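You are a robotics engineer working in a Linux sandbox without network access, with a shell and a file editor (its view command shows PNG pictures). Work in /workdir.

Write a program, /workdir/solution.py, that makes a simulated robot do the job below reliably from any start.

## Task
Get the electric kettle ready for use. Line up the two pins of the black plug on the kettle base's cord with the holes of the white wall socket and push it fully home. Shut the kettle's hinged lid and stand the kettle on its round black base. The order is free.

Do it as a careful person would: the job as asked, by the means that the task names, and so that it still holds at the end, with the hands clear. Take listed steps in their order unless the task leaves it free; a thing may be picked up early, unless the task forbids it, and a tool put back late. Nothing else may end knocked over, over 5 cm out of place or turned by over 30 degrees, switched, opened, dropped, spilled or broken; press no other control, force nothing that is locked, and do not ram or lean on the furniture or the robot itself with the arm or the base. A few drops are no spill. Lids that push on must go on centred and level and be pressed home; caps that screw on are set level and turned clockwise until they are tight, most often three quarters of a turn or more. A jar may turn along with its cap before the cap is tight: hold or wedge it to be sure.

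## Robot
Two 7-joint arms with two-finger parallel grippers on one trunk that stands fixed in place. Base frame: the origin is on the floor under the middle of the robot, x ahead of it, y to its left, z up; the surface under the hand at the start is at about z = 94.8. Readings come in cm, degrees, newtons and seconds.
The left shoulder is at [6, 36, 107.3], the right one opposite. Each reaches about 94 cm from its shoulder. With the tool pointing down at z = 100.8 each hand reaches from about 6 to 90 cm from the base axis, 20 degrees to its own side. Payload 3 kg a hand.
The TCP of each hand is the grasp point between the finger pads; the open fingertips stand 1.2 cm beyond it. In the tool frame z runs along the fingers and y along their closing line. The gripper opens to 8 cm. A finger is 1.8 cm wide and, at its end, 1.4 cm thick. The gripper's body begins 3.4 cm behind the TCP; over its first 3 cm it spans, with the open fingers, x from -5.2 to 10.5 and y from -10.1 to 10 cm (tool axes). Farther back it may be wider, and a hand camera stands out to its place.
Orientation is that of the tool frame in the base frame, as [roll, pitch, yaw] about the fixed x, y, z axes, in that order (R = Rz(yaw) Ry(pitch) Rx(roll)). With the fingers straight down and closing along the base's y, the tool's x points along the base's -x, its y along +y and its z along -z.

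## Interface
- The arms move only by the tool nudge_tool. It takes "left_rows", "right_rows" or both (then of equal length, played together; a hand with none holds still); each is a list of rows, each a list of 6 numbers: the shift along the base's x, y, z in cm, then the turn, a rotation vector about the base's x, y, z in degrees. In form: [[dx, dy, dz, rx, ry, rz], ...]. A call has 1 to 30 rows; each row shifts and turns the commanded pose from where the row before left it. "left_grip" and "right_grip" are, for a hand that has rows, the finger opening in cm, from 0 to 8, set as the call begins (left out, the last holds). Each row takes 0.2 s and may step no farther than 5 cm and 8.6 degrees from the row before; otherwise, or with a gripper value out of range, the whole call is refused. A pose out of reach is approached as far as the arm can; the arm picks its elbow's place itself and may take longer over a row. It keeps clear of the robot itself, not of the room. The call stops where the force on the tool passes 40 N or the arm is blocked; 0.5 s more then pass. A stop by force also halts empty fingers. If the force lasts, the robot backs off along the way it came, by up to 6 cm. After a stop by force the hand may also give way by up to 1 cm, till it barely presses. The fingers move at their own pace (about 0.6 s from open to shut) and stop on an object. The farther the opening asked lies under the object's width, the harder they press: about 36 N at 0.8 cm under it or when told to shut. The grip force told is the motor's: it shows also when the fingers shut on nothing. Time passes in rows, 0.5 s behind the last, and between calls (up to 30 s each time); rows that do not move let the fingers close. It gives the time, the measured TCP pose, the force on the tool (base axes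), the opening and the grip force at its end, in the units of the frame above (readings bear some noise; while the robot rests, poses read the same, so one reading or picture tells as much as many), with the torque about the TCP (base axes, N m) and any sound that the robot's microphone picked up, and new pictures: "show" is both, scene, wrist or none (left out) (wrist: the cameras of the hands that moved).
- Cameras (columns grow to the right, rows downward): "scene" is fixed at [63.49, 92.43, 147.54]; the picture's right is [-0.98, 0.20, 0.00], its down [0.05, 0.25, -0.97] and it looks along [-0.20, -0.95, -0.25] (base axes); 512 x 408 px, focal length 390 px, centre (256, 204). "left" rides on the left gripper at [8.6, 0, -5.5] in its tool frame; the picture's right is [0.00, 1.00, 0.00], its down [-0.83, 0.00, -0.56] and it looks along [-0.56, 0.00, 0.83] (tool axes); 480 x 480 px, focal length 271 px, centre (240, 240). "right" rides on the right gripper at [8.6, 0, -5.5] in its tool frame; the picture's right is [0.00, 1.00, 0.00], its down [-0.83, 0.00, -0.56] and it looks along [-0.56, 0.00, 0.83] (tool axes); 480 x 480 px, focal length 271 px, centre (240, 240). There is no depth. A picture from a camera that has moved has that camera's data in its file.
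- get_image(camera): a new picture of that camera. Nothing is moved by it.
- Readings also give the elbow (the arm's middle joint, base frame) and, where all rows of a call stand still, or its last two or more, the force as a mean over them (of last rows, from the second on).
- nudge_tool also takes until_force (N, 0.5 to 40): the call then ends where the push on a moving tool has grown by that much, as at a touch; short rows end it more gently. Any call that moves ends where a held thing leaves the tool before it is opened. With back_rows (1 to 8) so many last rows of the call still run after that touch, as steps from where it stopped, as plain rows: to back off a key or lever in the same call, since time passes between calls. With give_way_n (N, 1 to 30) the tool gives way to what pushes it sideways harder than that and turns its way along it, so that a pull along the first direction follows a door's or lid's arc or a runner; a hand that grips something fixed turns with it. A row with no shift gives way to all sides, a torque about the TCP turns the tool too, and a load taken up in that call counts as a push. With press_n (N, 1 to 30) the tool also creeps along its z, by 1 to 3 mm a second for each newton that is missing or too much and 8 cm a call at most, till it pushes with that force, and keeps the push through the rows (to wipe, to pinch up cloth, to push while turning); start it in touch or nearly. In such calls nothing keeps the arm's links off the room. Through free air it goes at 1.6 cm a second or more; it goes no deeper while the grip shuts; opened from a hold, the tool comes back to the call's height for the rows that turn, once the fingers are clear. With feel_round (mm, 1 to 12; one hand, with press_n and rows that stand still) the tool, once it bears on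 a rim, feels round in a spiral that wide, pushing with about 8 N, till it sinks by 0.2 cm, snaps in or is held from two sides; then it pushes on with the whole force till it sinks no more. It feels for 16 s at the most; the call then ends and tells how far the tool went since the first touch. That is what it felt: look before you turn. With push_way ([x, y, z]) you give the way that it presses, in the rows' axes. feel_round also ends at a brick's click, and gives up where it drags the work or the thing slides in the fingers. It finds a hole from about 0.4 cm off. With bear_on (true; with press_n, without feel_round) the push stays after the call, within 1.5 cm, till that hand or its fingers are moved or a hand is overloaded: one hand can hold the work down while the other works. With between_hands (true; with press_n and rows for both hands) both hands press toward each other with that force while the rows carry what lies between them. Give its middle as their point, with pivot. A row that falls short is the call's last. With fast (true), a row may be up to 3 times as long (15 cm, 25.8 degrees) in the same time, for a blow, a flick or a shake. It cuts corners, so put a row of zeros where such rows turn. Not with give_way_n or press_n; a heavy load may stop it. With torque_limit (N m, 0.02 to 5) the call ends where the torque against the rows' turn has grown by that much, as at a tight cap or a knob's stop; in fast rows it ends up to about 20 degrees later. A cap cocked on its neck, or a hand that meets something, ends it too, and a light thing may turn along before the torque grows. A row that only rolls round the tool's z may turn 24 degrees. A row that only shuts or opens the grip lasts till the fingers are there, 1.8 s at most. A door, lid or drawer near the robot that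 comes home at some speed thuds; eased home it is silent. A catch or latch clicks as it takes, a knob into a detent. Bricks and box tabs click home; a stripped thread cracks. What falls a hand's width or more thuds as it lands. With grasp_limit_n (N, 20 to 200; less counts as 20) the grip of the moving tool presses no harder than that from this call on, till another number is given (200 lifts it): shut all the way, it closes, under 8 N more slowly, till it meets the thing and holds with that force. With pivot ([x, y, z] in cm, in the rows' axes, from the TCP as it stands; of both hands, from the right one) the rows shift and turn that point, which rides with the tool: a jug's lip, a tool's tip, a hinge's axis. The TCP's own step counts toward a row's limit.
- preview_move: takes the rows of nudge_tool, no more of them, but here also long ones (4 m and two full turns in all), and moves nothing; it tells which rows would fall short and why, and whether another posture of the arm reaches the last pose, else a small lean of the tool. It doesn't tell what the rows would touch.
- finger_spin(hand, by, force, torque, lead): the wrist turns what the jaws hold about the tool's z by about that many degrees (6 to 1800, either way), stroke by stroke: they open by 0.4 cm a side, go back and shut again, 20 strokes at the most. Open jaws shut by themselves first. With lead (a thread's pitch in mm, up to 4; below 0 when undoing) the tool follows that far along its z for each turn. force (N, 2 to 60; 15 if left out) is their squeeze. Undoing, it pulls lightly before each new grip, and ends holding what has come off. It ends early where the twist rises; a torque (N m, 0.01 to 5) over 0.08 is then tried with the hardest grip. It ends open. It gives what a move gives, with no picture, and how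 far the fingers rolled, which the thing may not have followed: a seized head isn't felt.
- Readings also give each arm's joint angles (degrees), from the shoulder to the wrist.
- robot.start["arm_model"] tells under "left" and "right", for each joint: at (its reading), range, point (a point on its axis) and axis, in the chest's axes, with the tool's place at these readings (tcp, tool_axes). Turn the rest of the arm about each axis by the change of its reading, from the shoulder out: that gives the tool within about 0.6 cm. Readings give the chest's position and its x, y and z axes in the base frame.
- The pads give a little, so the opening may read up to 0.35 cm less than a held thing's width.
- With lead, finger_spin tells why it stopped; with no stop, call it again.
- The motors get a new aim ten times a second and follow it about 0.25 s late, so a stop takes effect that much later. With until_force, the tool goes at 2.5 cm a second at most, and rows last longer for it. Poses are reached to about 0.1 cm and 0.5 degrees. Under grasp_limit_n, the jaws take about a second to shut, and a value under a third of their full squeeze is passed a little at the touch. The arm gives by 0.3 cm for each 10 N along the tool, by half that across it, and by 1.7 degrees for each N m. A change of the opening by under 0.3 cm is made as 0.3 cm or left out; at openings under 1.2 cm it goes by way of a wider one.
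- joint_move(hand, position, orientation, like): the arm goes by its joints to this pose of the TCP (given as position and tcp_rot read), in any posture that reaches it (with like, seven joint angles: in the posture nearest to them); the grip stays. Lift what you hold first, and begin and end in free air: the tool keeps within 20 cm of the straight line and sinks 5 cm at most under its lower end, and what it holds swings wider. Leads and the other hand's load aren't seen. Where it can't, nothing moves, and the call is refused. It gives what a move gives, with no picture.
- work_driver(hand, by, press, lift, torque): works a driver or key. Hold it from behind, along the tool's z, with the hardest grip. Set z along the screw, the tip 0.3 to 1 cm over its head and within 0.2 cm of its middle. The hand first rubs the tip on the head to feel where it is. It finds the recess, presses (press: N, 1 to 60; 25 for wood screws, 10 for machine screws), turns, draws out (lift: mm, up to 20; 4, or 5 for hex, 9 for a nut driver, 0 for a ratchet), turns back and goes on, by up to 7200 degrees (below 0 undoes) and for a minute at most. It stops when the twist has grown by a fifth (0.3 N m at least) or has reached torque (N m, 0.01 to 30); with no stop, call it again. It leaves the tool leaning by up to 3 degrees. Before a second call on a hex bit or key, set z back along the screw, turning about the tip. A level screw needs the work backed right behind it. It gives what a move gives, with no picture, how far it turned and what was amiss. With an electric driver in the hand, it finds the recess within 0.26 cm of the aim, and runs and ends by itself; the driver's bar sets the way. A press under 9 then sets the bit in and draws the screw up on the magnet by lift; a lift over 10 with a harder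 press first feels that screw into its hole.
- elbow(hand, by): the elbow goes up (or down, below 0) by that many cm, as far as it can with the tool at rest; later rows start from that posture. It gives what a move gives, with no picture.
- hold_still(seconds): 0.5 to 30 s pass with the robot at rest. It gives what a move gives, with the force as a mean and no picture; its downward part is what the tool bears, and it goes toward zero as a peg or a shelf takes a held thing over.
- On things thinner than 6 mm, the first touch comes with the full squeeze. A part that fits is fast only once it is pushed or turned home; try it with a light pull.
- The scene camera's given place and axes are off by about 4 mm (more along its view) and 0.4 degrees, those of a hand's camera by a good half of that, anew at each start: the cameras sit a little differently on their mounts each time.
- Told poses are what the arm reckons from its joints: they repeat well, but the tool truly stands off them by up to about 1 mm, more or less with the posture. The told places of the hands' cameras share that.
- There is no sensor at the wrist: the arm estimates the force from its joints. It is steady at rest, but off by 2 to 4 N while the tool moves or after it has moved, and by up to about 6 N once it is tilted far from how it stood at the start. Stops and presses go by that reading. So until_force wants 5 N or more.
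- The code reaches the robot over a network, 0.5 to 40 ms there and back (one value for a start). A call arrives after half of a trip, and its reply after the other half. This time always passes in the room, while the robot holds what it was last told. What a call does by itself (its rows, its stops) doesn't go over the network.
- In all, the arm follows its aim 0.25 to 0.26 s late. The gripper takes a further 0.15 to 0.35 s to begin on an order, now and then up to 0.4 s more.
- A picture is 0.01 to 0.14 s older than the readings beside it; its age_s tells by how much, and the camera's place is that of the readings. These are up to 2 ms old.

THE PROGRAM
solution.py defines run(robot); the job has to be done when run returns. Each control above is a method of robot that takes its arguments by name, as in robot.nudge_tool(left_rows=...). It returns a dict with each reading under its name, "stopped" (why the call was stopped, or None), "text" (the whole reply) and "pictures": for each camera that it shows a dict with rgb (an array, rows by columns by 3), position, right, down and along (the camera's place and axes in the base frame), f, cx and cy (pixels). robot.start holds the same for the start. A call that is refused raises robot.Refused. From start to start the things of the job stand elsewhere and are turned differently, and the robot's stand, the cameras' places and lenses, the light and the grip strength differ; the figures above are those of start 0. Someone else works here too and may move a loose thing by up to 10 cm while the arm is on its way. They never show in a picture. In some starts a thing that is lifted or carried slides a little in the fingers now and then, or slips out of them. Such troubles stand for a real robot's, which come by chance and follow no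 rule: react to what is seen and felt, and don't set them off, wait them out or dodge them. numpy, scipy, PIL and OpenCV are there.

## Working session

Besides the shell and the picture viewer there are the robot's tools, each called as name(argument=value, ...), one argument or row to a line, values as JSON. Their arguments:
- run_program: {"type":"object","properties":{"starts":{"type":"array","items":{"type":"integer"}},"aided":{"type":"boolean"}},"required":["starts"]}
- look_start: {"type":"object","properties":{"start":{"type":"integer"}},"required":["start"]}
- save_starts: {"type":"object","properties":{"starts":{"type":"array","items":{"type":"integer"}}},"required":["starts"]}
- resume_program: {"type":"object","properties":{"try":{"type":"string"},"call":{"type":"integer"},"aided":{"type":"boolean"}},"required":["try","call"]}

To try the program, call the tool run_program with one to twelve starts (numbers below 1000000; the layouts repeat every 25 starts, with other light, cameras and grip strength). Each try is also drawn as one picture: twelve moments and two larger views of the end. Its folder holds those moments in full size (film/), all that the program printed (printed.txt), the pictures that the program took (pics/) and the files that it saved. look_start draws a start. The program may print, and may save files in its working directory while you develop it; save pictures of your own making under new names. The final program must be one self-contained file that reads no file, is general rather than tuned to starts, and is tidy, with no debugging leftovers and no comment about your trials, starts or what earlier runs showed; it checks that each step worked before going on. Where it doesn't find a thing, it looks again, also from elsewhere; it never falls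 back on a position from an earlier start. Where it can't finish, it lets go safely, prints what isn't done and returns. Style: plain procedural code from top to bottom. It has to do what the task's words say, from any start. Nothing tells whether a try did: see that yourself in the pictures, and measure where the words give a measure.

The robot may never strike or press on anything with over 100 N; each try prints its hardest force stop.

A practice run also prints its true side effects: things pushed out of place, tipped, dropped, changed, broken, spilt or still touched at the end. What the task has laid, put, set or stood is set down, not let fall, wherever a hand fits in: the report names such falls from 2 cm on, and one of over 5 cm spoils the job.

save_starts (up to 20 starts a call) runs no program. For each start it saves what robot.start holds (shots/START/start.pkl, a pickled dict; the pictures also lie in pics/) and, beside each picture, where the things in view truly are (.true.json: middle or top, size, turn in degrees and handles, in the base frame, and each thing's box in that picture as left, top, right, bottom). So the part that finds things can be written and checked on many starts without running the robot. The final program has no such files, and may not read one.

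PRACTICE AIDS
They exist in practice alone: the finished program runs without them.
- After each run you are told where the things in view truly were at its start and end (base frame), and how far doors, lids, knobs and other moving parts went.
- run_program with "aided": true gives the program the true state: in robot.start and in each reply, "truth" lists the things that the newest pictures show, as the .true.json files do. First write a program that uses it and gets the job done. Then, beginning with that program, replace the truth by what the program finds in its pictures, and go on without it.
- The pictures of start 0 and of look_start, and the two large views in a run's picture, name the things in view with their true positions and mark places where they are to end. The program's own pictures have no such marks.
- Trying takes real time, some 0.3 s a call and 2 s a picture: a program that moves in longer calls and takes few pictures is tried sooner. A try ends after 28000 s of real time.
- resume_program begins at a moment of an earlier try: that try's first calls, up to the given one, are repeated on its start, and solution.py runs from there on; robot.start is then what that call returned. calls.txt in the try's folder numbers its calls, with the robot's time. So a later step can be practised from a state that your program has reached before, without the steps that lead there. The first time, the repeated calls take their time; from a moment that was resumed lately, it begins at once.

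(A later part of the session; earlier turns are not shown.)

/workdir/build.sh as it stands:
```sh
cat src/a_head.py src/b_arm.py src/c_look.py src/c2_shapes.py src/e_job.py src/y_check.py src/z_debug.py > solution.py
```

```bash
cd /workdir && cat src/e_job.py
```

```text
# ---------------------------------------------------------------- the lid

def on_kettle(out, up):
    """The point that lies so far from the kettle's axis toward its handle, and so far over its foot."""
    return KNOWN["kettle"][0] + KNOWN["kettle"][1] @ [out, 0, up]


def come_to_kettle(robot, options, opening):
    """Bring a hand to the first pose of the best option, and make sure that the kettle is still there."""
    hand, poses, posture, _ = cheapest(options, at_kettle=True)
    if hand is None:
        raise Trouble("the kettle is out of reach")
    travel(robot, hand, posture)
    check_kettle(robot, hand)
    rest(robot, hand, 1, grip=opening)
    return hand, poses


def touch_lid(robot, spots, force):
    """Lead the shut fingertips, pointing down, through spots (out, up) on the kettle."""
    yaw = azimuth_of(KNOWN["kettle"][1][:, 0])
    options = [(hand, [(on_kettle(*spot), frame(-Z, heading(yaw + roll))) for spot in spots], abs(roll) / 30)
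               for roll in (0, 90, -90) for hand in HANDS]
    hand, poses = come_to_kettle(robot, options, 0)
    for pose in poses[1:]:
        if glide(robot, hand, *pose, step=0.5, until_force=force):
            break
    p = tool_pose(hand)[0]
    glide(robot, hand, np.append(p[:2], poses[0][0][2]))
    rest(robot, hand, 1, grip=8)


def shut_lid(robot):
    """Tip the lid over; unless its catch is heard, press on its knob."""
    KNOWN["sounds"] = ""
    find_kettle(robot)
    if KNOWN["lid open"]:
        touch_lid(robot, [(11, 37), (11, 30.5), (6.5, 30.5), (0, 29.5)], 12)
        find_kettle(robot)
    if KNOWN["lid open"]:
        raise Trouble("the lid is still open")
    if "click" not in KNOWN["sounds"]:
        touch_lid(robot, [(-1.3, 34), (-1.3, 26), (-1.3, 23)], 10)


# ---------------------------------------------------------------- the plug

def plug_grasp(lean, back=0.0):
    """The tool's pose in the plug's frame: pads on its sides, the hand leaning away from the cord."""
    return (0.3 + 0.012 * lean + back) * Z, spin(X, -lean) @ frame(-Z, Y)


def over(grasp):
    return shifted(grasp, [-0.8, 0, 3.2])


def way_to_socket(plug, turn, pitch):
    """Poses of the plug from the counter to just before the socket."""
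    socket = KNOWN["socket"]
    start, middle = plug[0] + [-0.7, 0, 2.5], socket + [-15, 2, -1.5]
    slant = turn_between(spin(Z, -90 - turn), plug[1])
    poses = []
    for k in np.linspace(0, 1, max(4, int(abs(turn) / 20), int(norm(middle - start) / 4)) + 2):
        R = spin(Y, -pitch * k) @ spin(Z, turn * k) @ spin(slant, 1 - k) @ spin(Z, -90 - turn)
        poses.append((start + k * (middle - start), R))
    return poses + between(poses[-1], (socket - 5 * X, SEATED), turn=9)


def plugging_options(plug):
    """Ways to take the plug by its sides and bring it to the socket. One that leans over is pinched askew."""
    yaw, _, roll = Rot.from_matrix(plug[1]).as_euler("ZXY", degrees=True)
    short, skew, options = wrap(-90 - yaw), np.clip(roll, -24, 24) - roll, []
    taken = plug[0], plug[1] @ spin(Y, skew)
    for lean in (10, 12, 9, 11, 8, 16, 22, 30, 5, 2):
        for turn in (short, short + 360):
            if -80 < turn < 300 and abs(roll) < 68:
                way = [taken] + way_to_socket(taken, turn, 25 + lean)
                way += between(way[-1], (KNOWN["socket"] - 5 * X, SEATED @ spin(Y, skew)), turn=9) if skew else []
                way.append(shifted(way[-1], (2.7 if skew else 4.2) * X))
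                poses = [compose(pose, plug_grasp(lean, abs(skew) / 130)) for pose in way]
                options.append(("right", [over(poses[0])] + poses, abs(lean - 12)))
    return options


def shifting_options(plug, hemmed_in):
    """Ways to pinch the plug as it lies and to set it down, pins downward, where it is easier to grasp."""
    p, R = plug
    by_ends = int(abs(R[2, 0]) + (0.3 if hemmed_in else -0.2) > abs(R[2, 1]))
    axis, nearer = unit(R[:, by_ends] * [1, 1, 0]), unit(ARMS["right"]["point"][0] - p)
    turn = np.clip(angle_about(axis, R[:, 2], Z), -80, 80)
    twist = 0 if hemmed_in else np.clip(angle_about(Z, R[:, 2] + 0.2 * R[:, 1], nearer), -50, 50)
    away = (p + (-6 * R[:, 2] if hemmed_in else 5 * nearer) - KNOWN["base"])[:2]
    place = np.append(KNOWN["base"][:2] + max(14, norm(away)) * unit(away), COUNTER + 3.6)
    way = through([plug, shifted(plug, 2 * Z), (place, spin(Z, twist) @ spin(axis, turn) @ R)])
    options = []
    for lean in (0, 15, -15, 30, -30, 50, -50):
        for side in (1, -1):
            tool = spin(axis, lean - turn / 2) @ frame(-Z, side * np.cross(axis, Z))
            grasp = p - (1.9 if by_ends else 0.5) * tool[:, 2], tool
            held = compose(invert(plug), grasp)
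            options.append(("right", [over(grasp)] + [compose(pose, held) for pose in way], abs(lean)))
    return options


def pick_plug(robot, plug, poses, posture):
    """Pinch the plug; gives False if something beside it keeps the fingers off."""
    hand = "right"
    across = np.abs(poses[1][1][:, 1] @ plug[1])
    width = 2 * across @ (PLUG_HALF - 0.15) + 0.3
    travel(robot, hand, posture)
    check_plug(robot, hand, plug)
    for room in (0.9, 0.3):
        rest(robot, hand, 1, grip=width + room)
        if reach(robot, hand, shifted(poses[1], 1.2 * (Z - poses[1][1][:, 2]))) and reach(robot, hand, poses[1]):
            take(robot, hand, "plug", [width, 2 * PLUG_HALF[np.argmax(across)]])
            return True
        glide(robot, hand, *poses[0])
    return False


def grasp_plug(robot):
    """Get the plug between the fingers, moving it aside first if need be; gives the tool's poses to the socket."""
    for _ in range(3):
        plug = find_plug(robot)
        _, poses, posture, _ = cheapest(plugging_options(plug))
        if poses and pick_plug(robot, plug, poses, posture):
            return poses[2:]
        _, poses, posture, _ = cheapest(shifting_options(plug, hemmed_in=bool(poses)))
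        if not poses:
            break
        if pick_plug(robot, plug, poses, posture):
            follow(robot, "right", poses[2:])
            back_off(robot)
    raise Trouble("the plug cannot be grasped as it lies")


def push_home(robot, hand):
    """Push toward the wall in small steps, till the plug snaps in or the push is firm."""
    for _ in range(25):
        push = -reading(hand, "force")[0]
        if "snap" in KNOWN["sounds"] or push > 34:
            break
        nudge(robot, hand, [[0.12, 0, 0, 0, 0, 0]] * (2 if push < 24 else 1) + [[0] * 6] * 2)
    print("pushed", KNOWN["sounds"], reading(hand, "force"))
    nudge(robot, hand, [[-0.25, 0, 0, 0, 0, 0]] * 2)


def square_up(robot, hand, centre, skew):
    """While the holes hold the pins, turn the loosened fingers round the plug till they lie flat on its sides."""
    p, R = tool_pose(hand)
    for opening, shares in ((reading(hand, "grip_width") - 0.15, (0.2, 0.4, 0.6)), (3.65, (0.7, 0.85, 1))):
        rest(robot, hand, 1, grip=opening)
        turns = [(centre + 0.7 * k * X, spin(Z, -k * skew)) for k in shares]
        follow(robot, hand, [compose(turn, (p - centre, R)) for turn in turns])
    take(robot, hand, "plug", [PLUG_WIDTH])


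def insert_plug(robot, held):
    """Line the pins up with the holes by sight and push them in."""
    hand, socket = "right", KNOWN["socket"]
    askew = reading(hand, "grip_width") > PLUG_WIDTH + 0.2
    for gap in (4.6, 3.6):
        held, socket = plug_before_socket(robot, hand, held, socket)
        ready = compose((socket - gap * X, SEATED), invert(held))
        way = between(tool_pose(hand), ready, turn=3)
        follow(robot, hand, way + [shifted(ready, (gap - 1.2 - askew) * X)], count=len(way) - 1)
        glide(robot, hand, *ready, step=0.5)
    glide(robot, hand, ready[0] + 1.5 * X, step=0.15, until_force=12)
    print("went", tool_pose(hand)[0] - ready[0], reading(hand, "force"))
    if tool_pose(hand)[0][0] - ready[0][0] < 1.1:
        print("FEEL", rest(robot, hand, 5, press_n=15, feel_round=4, push_way=X.tolist())["text"][:300])
    if tool_pose(hand)[0][0] - ready[0][0] < 1.0:
        raise Trouble("the pins did not go into the holes")
    if askew:
        square_up(robot, hand, compose(tool_pose(hand), held)[0], azimuth_of(ready[1][:, 1]) + 90)
    push_home(robot, hand)
    if "snap" not in KNOWN["sounds"] and tool_pose(hand)[0][0] - ready[0][0] > 1.6:
        release(robot, hand, PLUG_WIDTH + 0.6)
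        take(robot, hand, "plug", [PLUG_WIDTH])
        push_home(robot, hand)


def press_plug(robot):
    """Press on the back of the plug in the socket with the shut fingertips."""
    hand = "right"
    options = [(hand, [(KNOWN["socket"] - out * X, SEATED @ plug_grasp(lean)[1]) for out in (10, 6, 3)], lean)
               for lean in (8, 12, 16, 22)]
    _, poses, posture, _ = cheapest(options)
    if poses is None:
        raise Trouble("the socket is out of reach")
    travel(robot, hand, posture)
    rest(robot, hand, 1, grip=0)
    glide(robot, hand, *poses[1], step=0.5, until_force=10)
    push_home(robot, hand)
    glide(robot, hand, *poses[0])
    rest(robot, hand, 1, grip=8)


def fetch_plug(robot):
    """Take the plug from the counter to the socket; if it does not go in, take it back."""
    hand = "right"
    poses = grasp_plug(robot)
    follow(robot, hand, poses[:-1])
    try:
        insert_plug(robot, compose(invert(poses[-2]), (KNOWN["socket"] - 5 * X, SEATED)))
    except Trouble:
        if KNOWN["held"]:
            glide(robot, hand, tool_pose(hand)[0] - 2 * X, step=0.5)
            follow(robot, hand, between(tool_pose(hand), poses[-3], turn=3) + poses[-4:0:-1])
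        raise
    release(robot, hand, 8)
    glide(robot, hand, tool_pose(hand)[0] - 6 * X + Z)


def plug_in(robot):
    KNOWN["sounds"] = ""
    if KNOWN["socket"] is None:
        survey(robot)
        fetch_plug(robot)
    elif plug_gap(robot) > 2:
        fetch_plug(robot)
    if "snap" not in KNOWN["sounds"] and plug_gap(robot) < 2:
        press_plug(robot)
    if plug_gap(robot) > (0.8 if "snap" in KNOWN["sounds"] else 0.4):
        raise Trouble("the plug is not home")


# ---------------------------------------------------------------- the kettle

def standing(x, y, z, yaw):
    return np.array([x, y, z]), spin(Z, yaw)


def braced_option(stations):
    poses = [compose(pose, BRACED) for pose in through(stations)]
    return "right", [shifted(poses[0], 2 * Z - 8 * poses[0][1][:, 2])] + poses, 0


def carrying_options():
    """Ways to carry the kettle low down to the base: along the counter's front, in, and across short of the cord."""
    kettle, base, (wall, lane, _) = KNOWN["kettle"], KNOWN["base"], KNOWN["socket"]
    (x, y, z), yaw = kettle[0], azimuth_of(kettle[1][:, 0])
    low, high, corner = COUNTER + 2.4, base[2] + 2.3, min(wall - 20, base[0] - 4)
    start, options = [kettle], []
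    if abs(wrap(yaw + LEVER_AZIMUTH)) < 75 and x > 31:
        # Drawn out before it is lifted, the switch lever cannot catch under anything.
        x = max(30, x - 4)
        start.append(standing(x, y, z + 0.8, yaw))
    for lane_yaw in (-70, -100):
        stations = [standing(x, y, z + 2.4, yaw)]
        if x < corner - 20 and abs(y - lane) > 3:
            stations.append(standing(x if abs(y - lane) < 12 else 34, lane, low, lane_yaw))
        for back, height, turned in ((20, low, -120), (15, high, -130), (0, high, -160)):
            if x < corner - back - 2:
                stations.append(standing(corner - back, lane, height, turned))
            elif height == high:
                stations[0] = standing(x, y, max(high, z + 2), yaw)
        stations += [standing(corner + 2, 0.85 * base[1] + 0.15 * lane, high, -170),
                     standing(base[0], base[1], high, -170), standing(*base, -170)]
        options.append(braced_option(start + stations))
    return options


def clearing_options():
    """Ways to take the kettle from the base back to the open counter."""
    kettle, base = KNOWN["kettle"], KNOWN["base"]
    lifted = standing(*kettle[0][:2], max(base[2], kettle[0][2]) + 2.3, azimuth_of(kettle[1][:, 0]))
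    places = [standing(base[0] - 25, KNOWN["socket"][1], lifted[0][2], yaw) for yaw in (-130, -160, -100, 170)]
    return [braced_option([kettle, lifted, place, shifted(place, -3 * Z)]) for place in places]


def take_kettle(robot, options):
    hand, poses = come_to_kettle(robot, options, 6)
    if not reach(robot, hand, poses[1]):
        raise Trouble("something is in the fingers' way")
    take(robot, hand, "kettle", [HANDLE_WIDTH])
    return hand, poses


def turn_kettle(robot):
    """Slide the kettle round on the counter till its handle faces the right arm."""
    kettle = KNOWN["kettle"]
    (x, y, z), yaw = kettle[0], azimuth_of(kettle[1][:, 0])
    options = []
    for end in (-75, 285):
        stations = [standing(np.clip(x, 29, 33), np.clip(y, -5, 12), z + 0.2, a) for a in np.linspace(yaw, end, 4)]
        poses = [compose(pose, PINCHED) for pose in through([kettle] + stations)]
        options += [(hand, [shifted(poses[0], 10 * Z)] + poses, 0) for hand in HANDS]
    hand, poses = take_kettle(robot, options)
    try:
        follow(robot, hand, poses[2:], at_kettle=True)
        glide(robot, hand, tool_pose(hand)[0] - 0.2 * Z)
    finally:
        KNOWN["kettle"] = compose(tool_pose(hand), invert(PINCHED))
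    release(robot, hand, 8)
    glide(robot, hand, tool_pose(hand)[0] + 10 * Z)


def lead_kettle(robot, hand, way):
    """Lead the held kettle along the way, upright by sight; where it catches, go back and pass higher up."""
    done, catches, grasp = 0, 0, kettle_grasp(robot, hand)
    while done < len(way):
        before, load, width = tool_pose(hand), reading(hand, "force"), reading(hand, "grip_width")
        follow(robot, hand, [compose(pose, grasp) for pose in way[done:done + 8]], at_kettle=True, count=1)
        caught = done and norm(np.maximum(reading(hand, "force") - load, [-np.inf, -np.inf, 0])) > 5.2
        if caught or catches or done % 2 or abs(reading(hand, "grip_width") - width) > 0.05:
            grasp = kettle_grasp(robot, hand)
        if caught:
            print("CAUGHT", load, reading(hand, "force"))
            glide(robot, hand, *before, step=0.5)
            if catches > 1:
                raise Trouble("something is in the kettle's way")
            way, catches, grasp = [shifted(pose, 1.5 * Z) for pose in way], catches + 1, kettle_grasp(robot, hand)
            glide(robot, hand, *compose(way[done - 1], grasp), step=0.5)
        else:
            done += 1


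def carry_kettle(robot, options):
    """Carry the kettle by its handle and set it down; if it does not get there, take it back."""
    hand, poses = take_kettle(robot, options)
    way = [compose(pose, invert(BRACED)) for pose in poses[2:-1]]
    try:
        glide(robot, hand, *poses[2], step=0.5)
        lead_kettle(robot, hand, way)
        glide(robot, hand, *compose(shifted(way[-1], -0.8 * Z), kettle_grasp(robot, hand)), step=0.5)
        set_down(robot, hand)
    except Trouble:
        if KNOWN["held"]:
            nearest = np.argmin([norm(p - tool_pose(hand)[0]) for p, _ in poses[2:-1]])
            lead_kettle(robot, hand, way[max(nearest - 1, 0)::-1])
        raise
    finally:
        KNOWN["kettle"] = compose(tool_pose(hand), invert(BRACED))
    release(robot, hand, 8)
    p, R = tool_pose(hand)
    glide(robot, hand, p - 9 * R[:, 2])


def kettle_seated(robot):
    views = look(robot, "right", KNOWN["base"] + 8 * Z, 34, [(165, 30), (200, 55), (235, 32), (150, 50), (215, 40)], 3)
    if len(views) < 2:
        raise Trouble("the kettle is not to be seen")
    score, pose, seen = kettle_in(views, KNOWN["base"], (12, 12))
    print("seated", score, pose[0] - KNOWN["base"], tilt_of(pose[1]), match(seen, OPEN_LID, *pose, 0.4))
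    if score > 0.4:
        note_kettle(pose, seen)
    return score > 0.4 and norm(pose[0] - KNOWN["base"]) < 0.9 and tilt_of(pose[1]) < 1.8


def stand_kettle(robot):
    if norm(KNOWN["kettle"][0] - KNOWN["base"]) < 21:
        if kettle_seated(robot):
            return
        find_kettle(robot)
        carry_kettle(robot, clearing_options())
    find_base(robot)
    find_kettle(robot)
    if cheapest(carrying_options(), at_kettle=True)[0] is None:
        turn_kettle(robot)
        find_kettle(robot)
    carry_kettle(robot, carrying_options())
    if not kettle_seated(robot):
        raise Trouble("the kettle does not sit on its base")


def keep_lid_shut(robot):
    if KNOWN["lid open"]:
        shut_lid(robot)


# ---------------------------------------------------------------- the job

def attempt(robot, step, tries):
    """Do a step, starting over after any trouble; gives the last trouble if it never worked."""
    for _ in range(tries):
        try:
            step(robot)
            return None
        except (Trouble, robot.Refused) as trouble:
            reason = str(trouble)
            print("TROUBLE", step.__name__, reason)
        with contextlib.suppress(robot.Refused):
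            back_off(robot)
    return reason


def run(robot):
    warnings.filterwarnings("ignore", "Gimbal lock")
    KNOWN.update({"reading": robot.start, "sounds": "", "hand": None, "held": None, "doubted": None,
                  "socket": None, "lid open": True})
    for hand in HANDS:
        ARMS[hand] = build_arm(robot.start, hand)
        measure_mount(prepare(robot.start["pictures"][hand], hand, True), hand)
    spot_kettle([prepare(picture, camera) for camera, picture in robot.start["pictures"].items()])
    for hand in HANDS:
        put_aside(robot, hand)
    for step, aim in ((shut_lid, "shutting the lid"), (plug_in, "plugging in"),
                      (stand_kettle, "standing the kettle on its base"), (keep_lid_shut, "keeping the lid shut")):
        reason = attempt(robot, step, 5)
        if reason:
            print("Not done: %s (%s)." % (aim, reason))
```

```bash
cd /workdir && cat src/y_check.py src/z_debug.py sm.sh ed.py; ls runs | tail -20
```

```text
# ---- dev: compare with the truth
HELP = False
def _T(name,key='centre'): return TRUTH.get(name+key)
def _tk():
    k=_T('kettle'); at=np.array(k['centre'])-3.15*heading(k['yaw']); at[2]=k['foot_top_z'][0]; return at,spin(Z,k['yaw'])
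def _tp():
    t=_T('kettle plug'); return np.array(t['centre'])+.95*Z,spin(Z,t['yaw'])
def _wrap(name,after):
    f=globals()[name]
    def g(*a,**k):
        r=f(*a,**k)
        if TRUTH:
            x=after(r,*a)
            if x is not None and HELP: print('HELPED',name); return x
        return r
    globals()[name]=g
def _e(p,t): return np.round(p[0]-t[0],1),np.round(turn_between(t[1],p[1])@t[1])
def _fk(r,*a):
    e=_e(KNOWN['kettle'],_tk()); w=KNOWN['lid open']!=(_T('kettle lid')['now']>10)
    if w or norm(e[0])>.3 or norm(e[1])>2: print('E kettle',*e,'LID WRONG' if w else '')
def _sp(r,*a):
    d=[round(norm(p-_tp()[0])) for p in r[:4]]
    if not d or d[0]>2: print('E spot',d)
def _pl(r,*a): print('E plug %.2f'%r[0],*_e(r[1],_tp()),_T('kettle plug')['tilt'])
def _ba(r,*a):
    t=np.array(_T('kettle base','top')['top'])
    if norm(r[1]-t)>.3 or r[0]<.55: print('E base %.2f'%r[0],(r[1]-t).round(1))
def _so(r,*a):
    t=np.array(_T('wall socket')['centre'])-1.1*X
    if norm(r[1]-t)>.3 or r[0]<.8: print('E socket %.2f'%r[0],(r[1]-t).round(1))
def _pb(r,*a):
    p=compose(tool_pose('right'),r[0]); t=np.array(_T('wall socket')['centre'])-1.1*X
    print('E inhand',(p[0]-.95*p[1][:,2]-_T('kettle plug')['centre']-(r[1]-t)).round(1),turn_between(SEATED,p[1]).round(0),_T('kettle plug')['tilt'])
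for n,f in dict(find_kettle=_fk,spot_plug=_sp,plug_in_views=_pl,base_in=_ba,socket_in=_so,plug_before_socket=_pb).items(): _wrap(n,f)


# ---- development harness (not part of the final program)
import pickle, traceback, inspect
TRUTH = {}
_run = run
class Spy:
    def __init__(s, robot):
        s.r = robot; s.start = robot.start; s.Refused = robot.Refused; s.n = 0; s.shots = []; s.log = open('log.txt', 'w')
        s.seen(robot.start, 'start', {})
    def seen(s, r, name, kw):
        st = [f.function for f in inspect.stack(0)[2:]]
        st = [f for f in st[:st.index('run')] if f not in ('nudge', 'rest', 'call', 'g', 'attempt')][::-1] if 'run' in st else []
        tr = r.get('truth') or []
        for t in tr: TRUTH[t['name'] + ('top' if 'top' in t else 'centre')] = t
        if 'clock' in r: s.last = {k: v for k, v in r.items() if k not in ('pictures', 'text', 'truth')}
        for c, p in (r.get('pictures') or {}).items():
            q = {k: v for k, v in p.items() if k != 'rgb'}
            q.update(png=cv2.imencode('.png', p['rgb'])[1], cam=c, n=s.n, stack=st, truth=dict(TRUTH), fresh=[t['name'] for t in tr], reading=s.last)
            s.shots.append(q)
        h = kw.get('hand') or ('left' if 'left_rows' in kw else 'right')
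        if 'clock' in r:
            extra = ' '.join('%s%s/%s/%s' % (t['name'][-4:], t['centre'], t['yaw'], t['tilt']) for t in tr if t['name'] in ('kettle', 'kettle plug'))
            print(s.n, r['clock'], '>'.join(st), h[0], r[h + '_position'], np.round(r[h + '_joint angles']).astype(int).tolist(), 'F', r[h + '_force'], 'M', r[h + '_torque'], 'w', r[h + '_grip_width'], r.get('heard') or '', (r['stopped'] or '')[:90], extra, file=s.log, flush=True)
    def __getattr__(s, name):
        def call(**kw):
            s.n += 1
            try: r = getattr(s.r, name)(**kw)
            except s.Refused:
                s.n -= 1; print('REFUSED', {k: np.round(v, 1).tolist() for k, v in kw.items() if k in ('position', 'like')}); raise
            s.seen(r, name, kw); return r
        return call
def run(robot):
    np.set_printoptions(precision=2, suppress=True)
    spy = Spy(robot)
    global print
    import builtins
    def print(*a, **k):
        if 'file' not in k: builtins.print('##', spy.n, *a, file=spy.log, flush=True)
        if 'file' in k or LOUD: builtins.print(*a, **k)
    try:
        MAIN(spy)
    except Exception:
        print(traceback.format_exc()); builtins.print('CRASH')
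    finally:
        pickle.dump(spy.shots, open('shots.pkl', 'wb'))
MAIN = _run
LOUD = False
for d in $(ls -d runs/* | tail -$1); do echo "== $d: $(grep '^##' $d/log.txt | grep -E "${2:-.}" | cut -c4-${3:-130} | sed 's/  */ /g; s/\[ /[/g; s/ \]/]/g; s/\(\.[0-9][0-9]\)[0-9]*/\1/g; s/\.\([] ]\)/\1/g' | tr '\n' '|')"; done
class F:
    def __init__(s,n): s.n='src/'+n; s.s=open(s.n).read()
    def sub(s,a,b):
        assert s.s.count(a)==1,(s.s.count(a),a); s.s=s.s.replace(a,b); s.w(); return s
    def cut(s,a,b,new):
        i=s.s.index(a); j=s.s.index(b,i) if b else len(s.s); s.s=s.s[:i]+new+s.s[j:]; s.w(); return s
    def w(s): open(s.n,'w').write(s.s)
A,B,C,C2,J,Yc=(F(n) for n in ('a_head.py','b_arm.py','c_look.py','c2_shapes.py','e_job.py','y_check.py'))
020_start19
021_start19
022_start1
022_start13
022_start2
022_start3
022_start4
022_start9
023_start12
023_start14
023_start16
023_start19
023_start2
023_start7
024_start15
024_start17
024_start18
024_start22
024_start23
024_start7
```

```bash
cd /workdir && sh build.sh && python -c "import ast;ast.parse(open('solution.py').read())" && df -h /workdir | tail -1
```

```text
/dev/vda        252G  4.0G   78G   5% /
```

run_program(
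  starts=[100,124,119,105,106,108],
)

```text
start 100: the program ran to its end; ended at 469 s after 284 calls; force stops 0; side effects: none; picture: runs/025_start100/film.png
truly, at the start (base frame, cm): kettle plug middle [77.6, -12.7, 96.9], turned -76.0 degrees; wall socket middle [95.2, -16.5, 103.6], turned -90.0 degrees; kettle lid middle [27.4, 22.7, 120.4], turned to 82.0 degrees (shut 0.0, open 82.0); kettle middle [28.8, 21.0, 104.6], turned 129.0 degrees; kettle base top [78.8, -33.0, 98.3], turned 56.0 degrees; breaded croquette middle [55.7, 18.0, 96.2]; kettle switch middle [34.8, 29.0, 97.0], turned to 0.0 degrees (shut 0.0, open 14.0); breaded croquette middle [56.6, 12.7, 96.2]; steel pan middle [56.5, 10.0, 96.8], turned -90.0 degrees; breaded croquette middle [57.4, 7.4, 96.2]
truly, at the end (base frame, cm): kettle plug middle [93.8, -16.5, 103.6], turned -90.0 degrees; wall socket middle [95.2, -16.5, 103.6], turned -90.0 degrees; kettle lid middle [81.2, -34.5, 118.1], turned to -0.0 degrees (shut 0.0, open 82.0); kettle middle [78.5, -34.9, 108.0], turned -170.0 degrees; kitchen scale tare button middle [71.4, -35.5, 96.7], slid to -0.0 (shut 0.0, open 0.2); kettle base middle [81.5, -34.6, 97.7], turned 6.0 degrees; kettle switch middle [74.4, -25.8, 100.4], turned to 0.0 degrees (shut 0.0, open 14.0); kitchen scale middle [80.0, -30.0, 95.7], turned -90.0 degrees; light switch rocker middle [93.4, -42.0, 134.3], turned to 7.0 degrees (shut -7.0, open 7.0); dish cloth middle [58.2, -22.2, 94.9], its own corners [[47.8, -11.3, 95.1], [47.2, -32.0, 94.9], [68.1, -32.7, 94.9], [68.6, -12.0, 94.9]], 100% lying open; kettle base cord middle [90.4, -20.4, 97.4]; noodle bowl middle [56.5, 55.0, 98.7], turned -90.0 degrees
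truly, parts that move: kettle lid turns from 0 (shut) to 82 (open) degrees: 82 at the start, -0 to 82 on the way, -0 at the end; kettle switch turns from 0 (shut) to 14 (open) degrees: 0 at the start, 0 to 0 on the way, 0 at the end; soap pump slides from 0 (shut) to 14 (open) mm: -0 at the start, -0 to -0 on the way, -0 at the end; light switch rocker turns from -7 (shut) to 7 (open) degrees: 7 at the start, 7 to 7 on the way, 7 at the end; kitchen scale tare button slides from 0 (shut) to 2 (open) mm: -0 at the start, -0 to -0 on the way, -0 at the end

start 124: the program ran to its end; ended at 445 s after 261 calls; force stops 0; side effects: none; picture: runs/025_start124/film.png
truly, at the start (base frame, cm): kettle plug middle [68.3, -0.6, 96.9], turned -19.0 degrees; wall socket middle [95.2, -21.5, 103.6], turned -90.0 degrees; kettle lid middle [31.0, -2.4, 120.4], turned to 81.8 degrees (shut 0.0, open 82.0); kettle middle [32.1, -4.3, 104.6], turned 119.0 degrees; kettle base top [83.7, -4.8, 96.5], turned 94.0 degrees; dish cloth middle [58.2, -27.2, 94.9], its own corners [[47.8, -16.4, 95.1], [47.2, -37.0, 94.9], [68.1, -37.7, 94.9], [68.6, -17.0, 94.9]], 100% lying open
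truly, at the end (base frame, cm): kettle plug middle [93.8, -21.5, 103.6], turned -90.0 degrees; wall socket middle [95.2, -21.5, 103.6], turned -90.0 degrees; kettle lid middle [85.9, -10.7, 116.3], turned to -0.0 degrees (shut 0.0, open 82.0); kettle middle [83.1, -11.1, 106.2], turned -170.0 degrees; kitchen scale middle [80.0, -35.0, 95.7], turned -90.0 degrees; dish cloth middle [58.2, -27.2, 94.9], its own corners [[47.8, -16.4, 95.1], [47.2, -37.0, 94.9], [68.1, -37.7, 94.9], [68.6, -17.0, 94.9]], 100% lying open; kettle base cord middle [90.3, -21.4, 98.0]; teacup middle [102.0, -27.0, 113.1], turned -40.0 degrees; kettle base middle [86.0, -10.3, 95.9], turned -137.0 degrees; kettle switch middle [79.1, -2.0, 98.6], turned to 0.0 degrees (shut 0.0, open 14.0); teacup middle [102.0, -14.5, 113.1], turned -50.0 degrees; light switch rocker middle [93.3, -47.0, 134.3], turned to 7.0 degrees (shut -7.0, open 7.0); breaded croquette middle [56.3, -3.0, 96.2]; breaded croquette middle [57.3, 2.3, 96.2]; teacup middle [102.0, -2.0, 113.1], turned -60.0 degrees; tumbler middle [113.0, -20.0, 114.6], turned -90.0 degrees
truly, parts that move: kettle lid turns from 0 (shut) to 82 (open) degrees: 81.8 at the start, -0 to 81.8 on the way, -0 at the end; kettle switch turns from 0 (shut) to 14 (open) degrees: 0 at the start, 0 to 0 on the way, 0 at the end; light switch rocker turns from -7 (shut) to 7 (open) degrees: 7 at the start, 7 to 7 on the way, 7 at the end; kitchen scale tare button slides from 0 (shut) to 2 (open) mm: -0 at the start, -0 to -0 on the way, -0 at the end

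start 119: the program ran to its end; ended at 468 s after 288 calls; force stops 0; side effects: none; picture: runs/025_start119/film.png
truly, at the start (base frame, cm): kettle plug middle [78.0, -28.1, 96.8], turned 43.0 degrees; wall socket middle [100.2, -26.5, 103.6], turned -90.0 degrees; kettle lid middle [35.0, 12.3, 120.4], turned to 81.8 degrees (shut 0.0, open 82.0); kettle middle [36.0, 10.3, 104.6], turned 115.0 degrees; kettle base top [85.1, -10.6, 96.5], turned -94.0 degrees; kettle switch middle [43.7, 16.6, 97.0], turned to 0.0 degrees (shut 0.0, open 14.0)
truly, at the end (base frame, cm): kettle plug middle [98.8, -26.5, 103.6], turned -90.0 degrees; wall socket middle [100.2, -26.5, 103.6], turned -90.0 degrees; kettle lid middle [85.7, -9.3, 116.3], turned to -0.0 degrees (shut 0.0, open 82.0); kettle middle [82.9, -9.7, 106.2], turned -170.0 degrees; dish cloth middle [63.2, -32.2, 94.9], its own corners [[52.8, -21.4, 95.1], [52.2, -42.0, 94.9], [73.1, -42.7, 94.9], [73.6, -22.0, 94.9]], 100% lying open; kitchen scale middle [85.0, -40.0, 95.7], turned -90.0 degrees; breaded croquette middle [61.5, -8.0, 96.2]; kettle base middle [85.9, -9.2, 95.9], turned -78.0 degrees; kettle base cord middle [96.5, -22.2, 97.0]; breaded croquette middle [62.4, -2.6, 96.2]; kettle switch middle [78.9, -0.6, 98.6], turned to 0.0 degrees (shut 0.0, open 14.0); steel pan middle [61.5, 0.0, 96.8], turned -90.0 degrees; teacup middle [107.0, -32.0, 113.1], turned -40.0 degrees; breaded croquette middle [61.6, 2.6, 96.2]; teacup middle [107.0, -19.5, 113.1], turned -50.0 degrees; breaded croquette middle [60.7, 8.0, 96.2]
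truly, parts that move: kettle lid turns from 0 (shut) to 82 (open) degrees: 81.8 at the start, -0 to 81.8 on the way, -0 at the end; kettle switch turns from 0 (shut) to 14 (open) degrees: 0 at the start, 0 to 0 on the way, 0 at the end; kitchen scale tare button slides from 0 (shut) to 2 (open) mm: -0 at the start, -0 to -0 on the way, -0 at the end; light switch rocker turns from -7 (shut) to 7 (open) degrees: 7 at the start, 7 to 7 on the way, 7 at the end

start 105: the program ran to its end; ended at 288 s after 173 calls; force stops 0; side effects: none; picture: runs/025_start105/film.png
truly, at the start (base frame, cm): kettle plug middle [77.4, -16.7, 96.9], turned 13.0 degrees; wall socket middle [95.2, -16.5, 103.6], turned -90.0 degrees; kettle lid middle [50.0, -5.7, 114.7], turned to -0.0 degrees (shut 0.0, open 82.0); kettle middle [47.7, -7.2, 104.6], turned -149.0 degrees; kettle base top [85.9, -2.7, 96.5], turned -169.0 degrees
truly, at the end (base frame, cm): kettle plug middle [93.8, -16.5, 103.6], turned -90.0 degrees; wall socket middle [95.2, -16.5, 103.6], turned -90.0 degrees; kettle lid middle [84.5, -3.7, 116.3], turned to -0.0 degrees (shut 0.0, open 82.0); kettle middle [81.8, -4.2, 106.2], turned -170.0 degrees; kitchen scale middle [80.0, -30.0, 95.7], turned -90.0 degrees; kitchen scale tare button middle [71.4, -35.5, 96.7], slid to -0.0 (shut 0.0, open 0.2); kettle base cord middle [86.5, -15.6, 96.9]; dish cloth middle [59.2, -20.2, 94.9], its own corners [[51.6, -7.3, 95.1], [46.1, -26.8, 94.9], [66.1, -32.7, 94.9], [71.7, -12.8, 94.9]], 100% lying open; teacup middle [102.0, -22.0, 113.1], turned -40.0 degrees; kettle base middle [84.6, -3.5, 95.9], turned -152.0 degrees; teacup middle [102.0, -9.5, 113.1], turned -50.0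 degrees; kettle switch middle [77.7, 4.9, 98.6], turned to 0.0 degrees (shut 0.0, open 14.0); light switch rocker middle [93.3, -42.0, 134.3], turned to 7.0 degrees (shut -7.0, open 7.0); teacup middle [102.0, 3.0, 113.1], turned -60.0 degrees; breaded croquette middle [58.9, 9.1, 96.2]; tumbler middle [113.0, -15.0, 114.6], turned -90.0 degrees
truly, parts that move: kettle lid turns from 0 (shut) to 82 (open) degrees: -0 at the start, -0 to -0 on the way, -0 at the end; kettle switch turns from 0 (shut) to 14 (open) degrees: 0 at the start, 0 to 0 on the way, 0 at the end; soap pump slides from 0 (shut) to 14 (open) mm: -0 at the start, -0 to -0 on the way, -0 at the end; kitchen scale tare button slides from 0 (shut) to 2 (open) mm: -0 at the start, -0 to -0 on the way, -0 at the end; light switch rocker turns from -7 (shut) to 7 (open) degrees: 7 at the start, 7 to 7 on the way, 7 at the end

start 106: the program ran to its end; ended at 345 s after 215 calls; force stops 0; side effects: none; picture: runs/025_start106/film.png
truly, at the start (base frame, cm): kettle plug middle [76.6, -21.6, 96.9], turned 90.0 degrees; wall socket middle [95.2, -21.5, 103.6], turned -90.0 degrees; kettle lid middle [29.7, 5.2, 120.4], turned to 81.8 degrees (shut 0.0, open 82.0); kettle middle [28.8, 3.3, 104.6], turned 65.0 degrees; kettle base top [78.0, -5.2, 96.5], turned -90.0 degrees; breaded croquette middle [55.7, 13.0, 96.2]
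truly, at the end (base frame, cm): kettle plug middle [93.8, -21.5, 103.6], turned -90.0 degrees; wall socket middle [95.2, -21.5, 103.6], turned -90.0 degrees; kettle lid middle [79.6, -5.4, 116.3], turned to -0.0 degrees (shut 0.0, open 82.0); kettle middle [76.8, -5.8, 106.2], turned -170.0 degrees; dish cloth middle [58.2, -27.2, 94.9], its own corners [[47.8, -16.3, 95.1], [47.2, -37.0, 94.9], [68.1, -37.7, 94.9], [68.6, -17.0, 94.9]], 100% lying open; kitchen scale tare button middle [71.4, -40.5, 96.7], slid to -0.0 (shut 0.0, open 0.2); kitchen scale middle [80.0, -35.0, 95.7], turned -90.0 degrees; breaded croquette middle [56.5, -3.0, 96.2]; kettle base middle [79.7, -5.3, 95.9], turned -76.0 degrees; kettle base cord middle [91.6, -15.9, 97.5]; kettle switch middle [72.8, 3.3, 98.6], turned to 0.0 degrees (shut 0.0, open 14.0); breaded croquette middle [57.4, 2.4, 96.2]; teacup middle [102.0, -27.0, 113.1], turned -40.0 degrees; steel pan middle [56.5, 5.0, 96.8], turned -90.0 degrees; teacup middle [102.0, -14.5, 113.1], turned -50.0 degrees; breaded croquette middle [56.6, 7.7, 96.2]
truly, parts that move: kettle lid turns from 0 (shut) to 82 (open) degrees: 81.8 at the start, -0 to 81.8 on the way, -0 at the end; kettle switch turns from 0 (shut) to 14 (open) degrees: 0 at the start, 0 to 0 on the way, 0 at the end; soap pump slides from 0 (shut) to 14 (open) mm: -0 at the start, -0 to -0 on the way, -0 at the end; kitchen scale tare button slides from 0 (shut) to 2 (open) mm: -0 at the start, -0 to -0 on the way, -0 at the end

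start 108: the program ran to its end; ended at 463 s after 275 calls; force stops 0; side effects: none; picture: runs/025_start108/film.png
truly, at the start (base frame, cm): kettle plug middle [80.5, -21.0, 96.9], turned -103.0 degrees; wall socket middle [95.2, -21.5, 103.6], turned -90.0 degrees; kettle lid middle [30.1, 12.8, 120.4], turned to 81.8 degrees (shut 0.0, open 82.0); kettle middle [31.6, 11.2, 104.6], turned 131.0 degrees; kettle base top [78.0, -5.2, 96.5], turned -90.0 degrees; dish cloth middle [58.2, -27.2, 94.9], its own corners [[47.8, -16.4, 95.1], [47.2, -37.0, 94.9], [68.1, -37.7, 94.9], [68.6, -17.0, 94.9]], 100% lying open; breaded croquette middle [56.5, -3.0, 96.2]; kettle switch middle [37.3, 19.3, 97.0], turned to 0.0 degrees (shut 0.0, open 14.0)
truly, at the end (base frame, cm): kettle plug middle [93.8, -21.5, 103.6], turned -90.0 degrees; wall socket middle [95.2, -21.5, 103.6], turned -90.0 degrees; kettle lid middle [80.2, -4.4, 116.3], turned to -0.0 degrees (shut 0.0, open 82.0); kettle middle [77.5, -4.9, 106.2], turned -170.0 degrees; dish cloth middle [58.2, -27.2, 94.9], its own corners [[47.8, -16.4, 95.1], [47.2, -37.0, 94.9], [68.1, -37.7, 94.9], [68.6, -17.0, 94.9]], 100% lying open; kitchen scale middle [80.0, -35.0, 95.7], turned -90.0 degrees; breaded croquette middle [56.5, -3.0, 96.2]; kettle base middle [80.2, -4.0, 95.9], turned -66.0 degrees; kettle base cord middle [91.6, -15.1, 96.5]; kettle switch middle [73.4, 4.2, 98.6], turned to 0.0 degrees (shut 0.0, open 14.0); breaded croquette middle [57.4, 2.4, 96.2]; teacup middle [102.0, -27.0, 113.1], turned -40.0 degrees; steel pan middle [56.5, 5.0, 96.8], turned -90.0 degrees; teacup middle [102.0, -14.5, 113.1], turned -50.0 degrees; breaded croquette middle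 [56.6, 7.6, 96.2]; teacup middle [102.0, -2.0, 113.1], turned -60.0 degrees
truly, parts that move: kettle lid turns from 0 (shut) to 82 (open) degrees: 81.8 at the start, -0 to 81.8 on the way, -0 at the end; kettle switch turns from 0 (shut) to 14 (open) degrees: 0 at the start, 0 to 0 on the way, 0 at the end; spray bottle trigger turns from 0 (shut) to 20 (open) degrees: -0 at the start, -0 to -0 on the way, -0 at the end; kitchen scale tare button slides from 0 (shut) to 2 (open) mm: -0 at the start, -0 to -0 on the way, -0 at the end; soap pump slides from 0 (shut) to 14 (open) mm: -0 at the start, -0 to -0 on the way, -0 at the end
```

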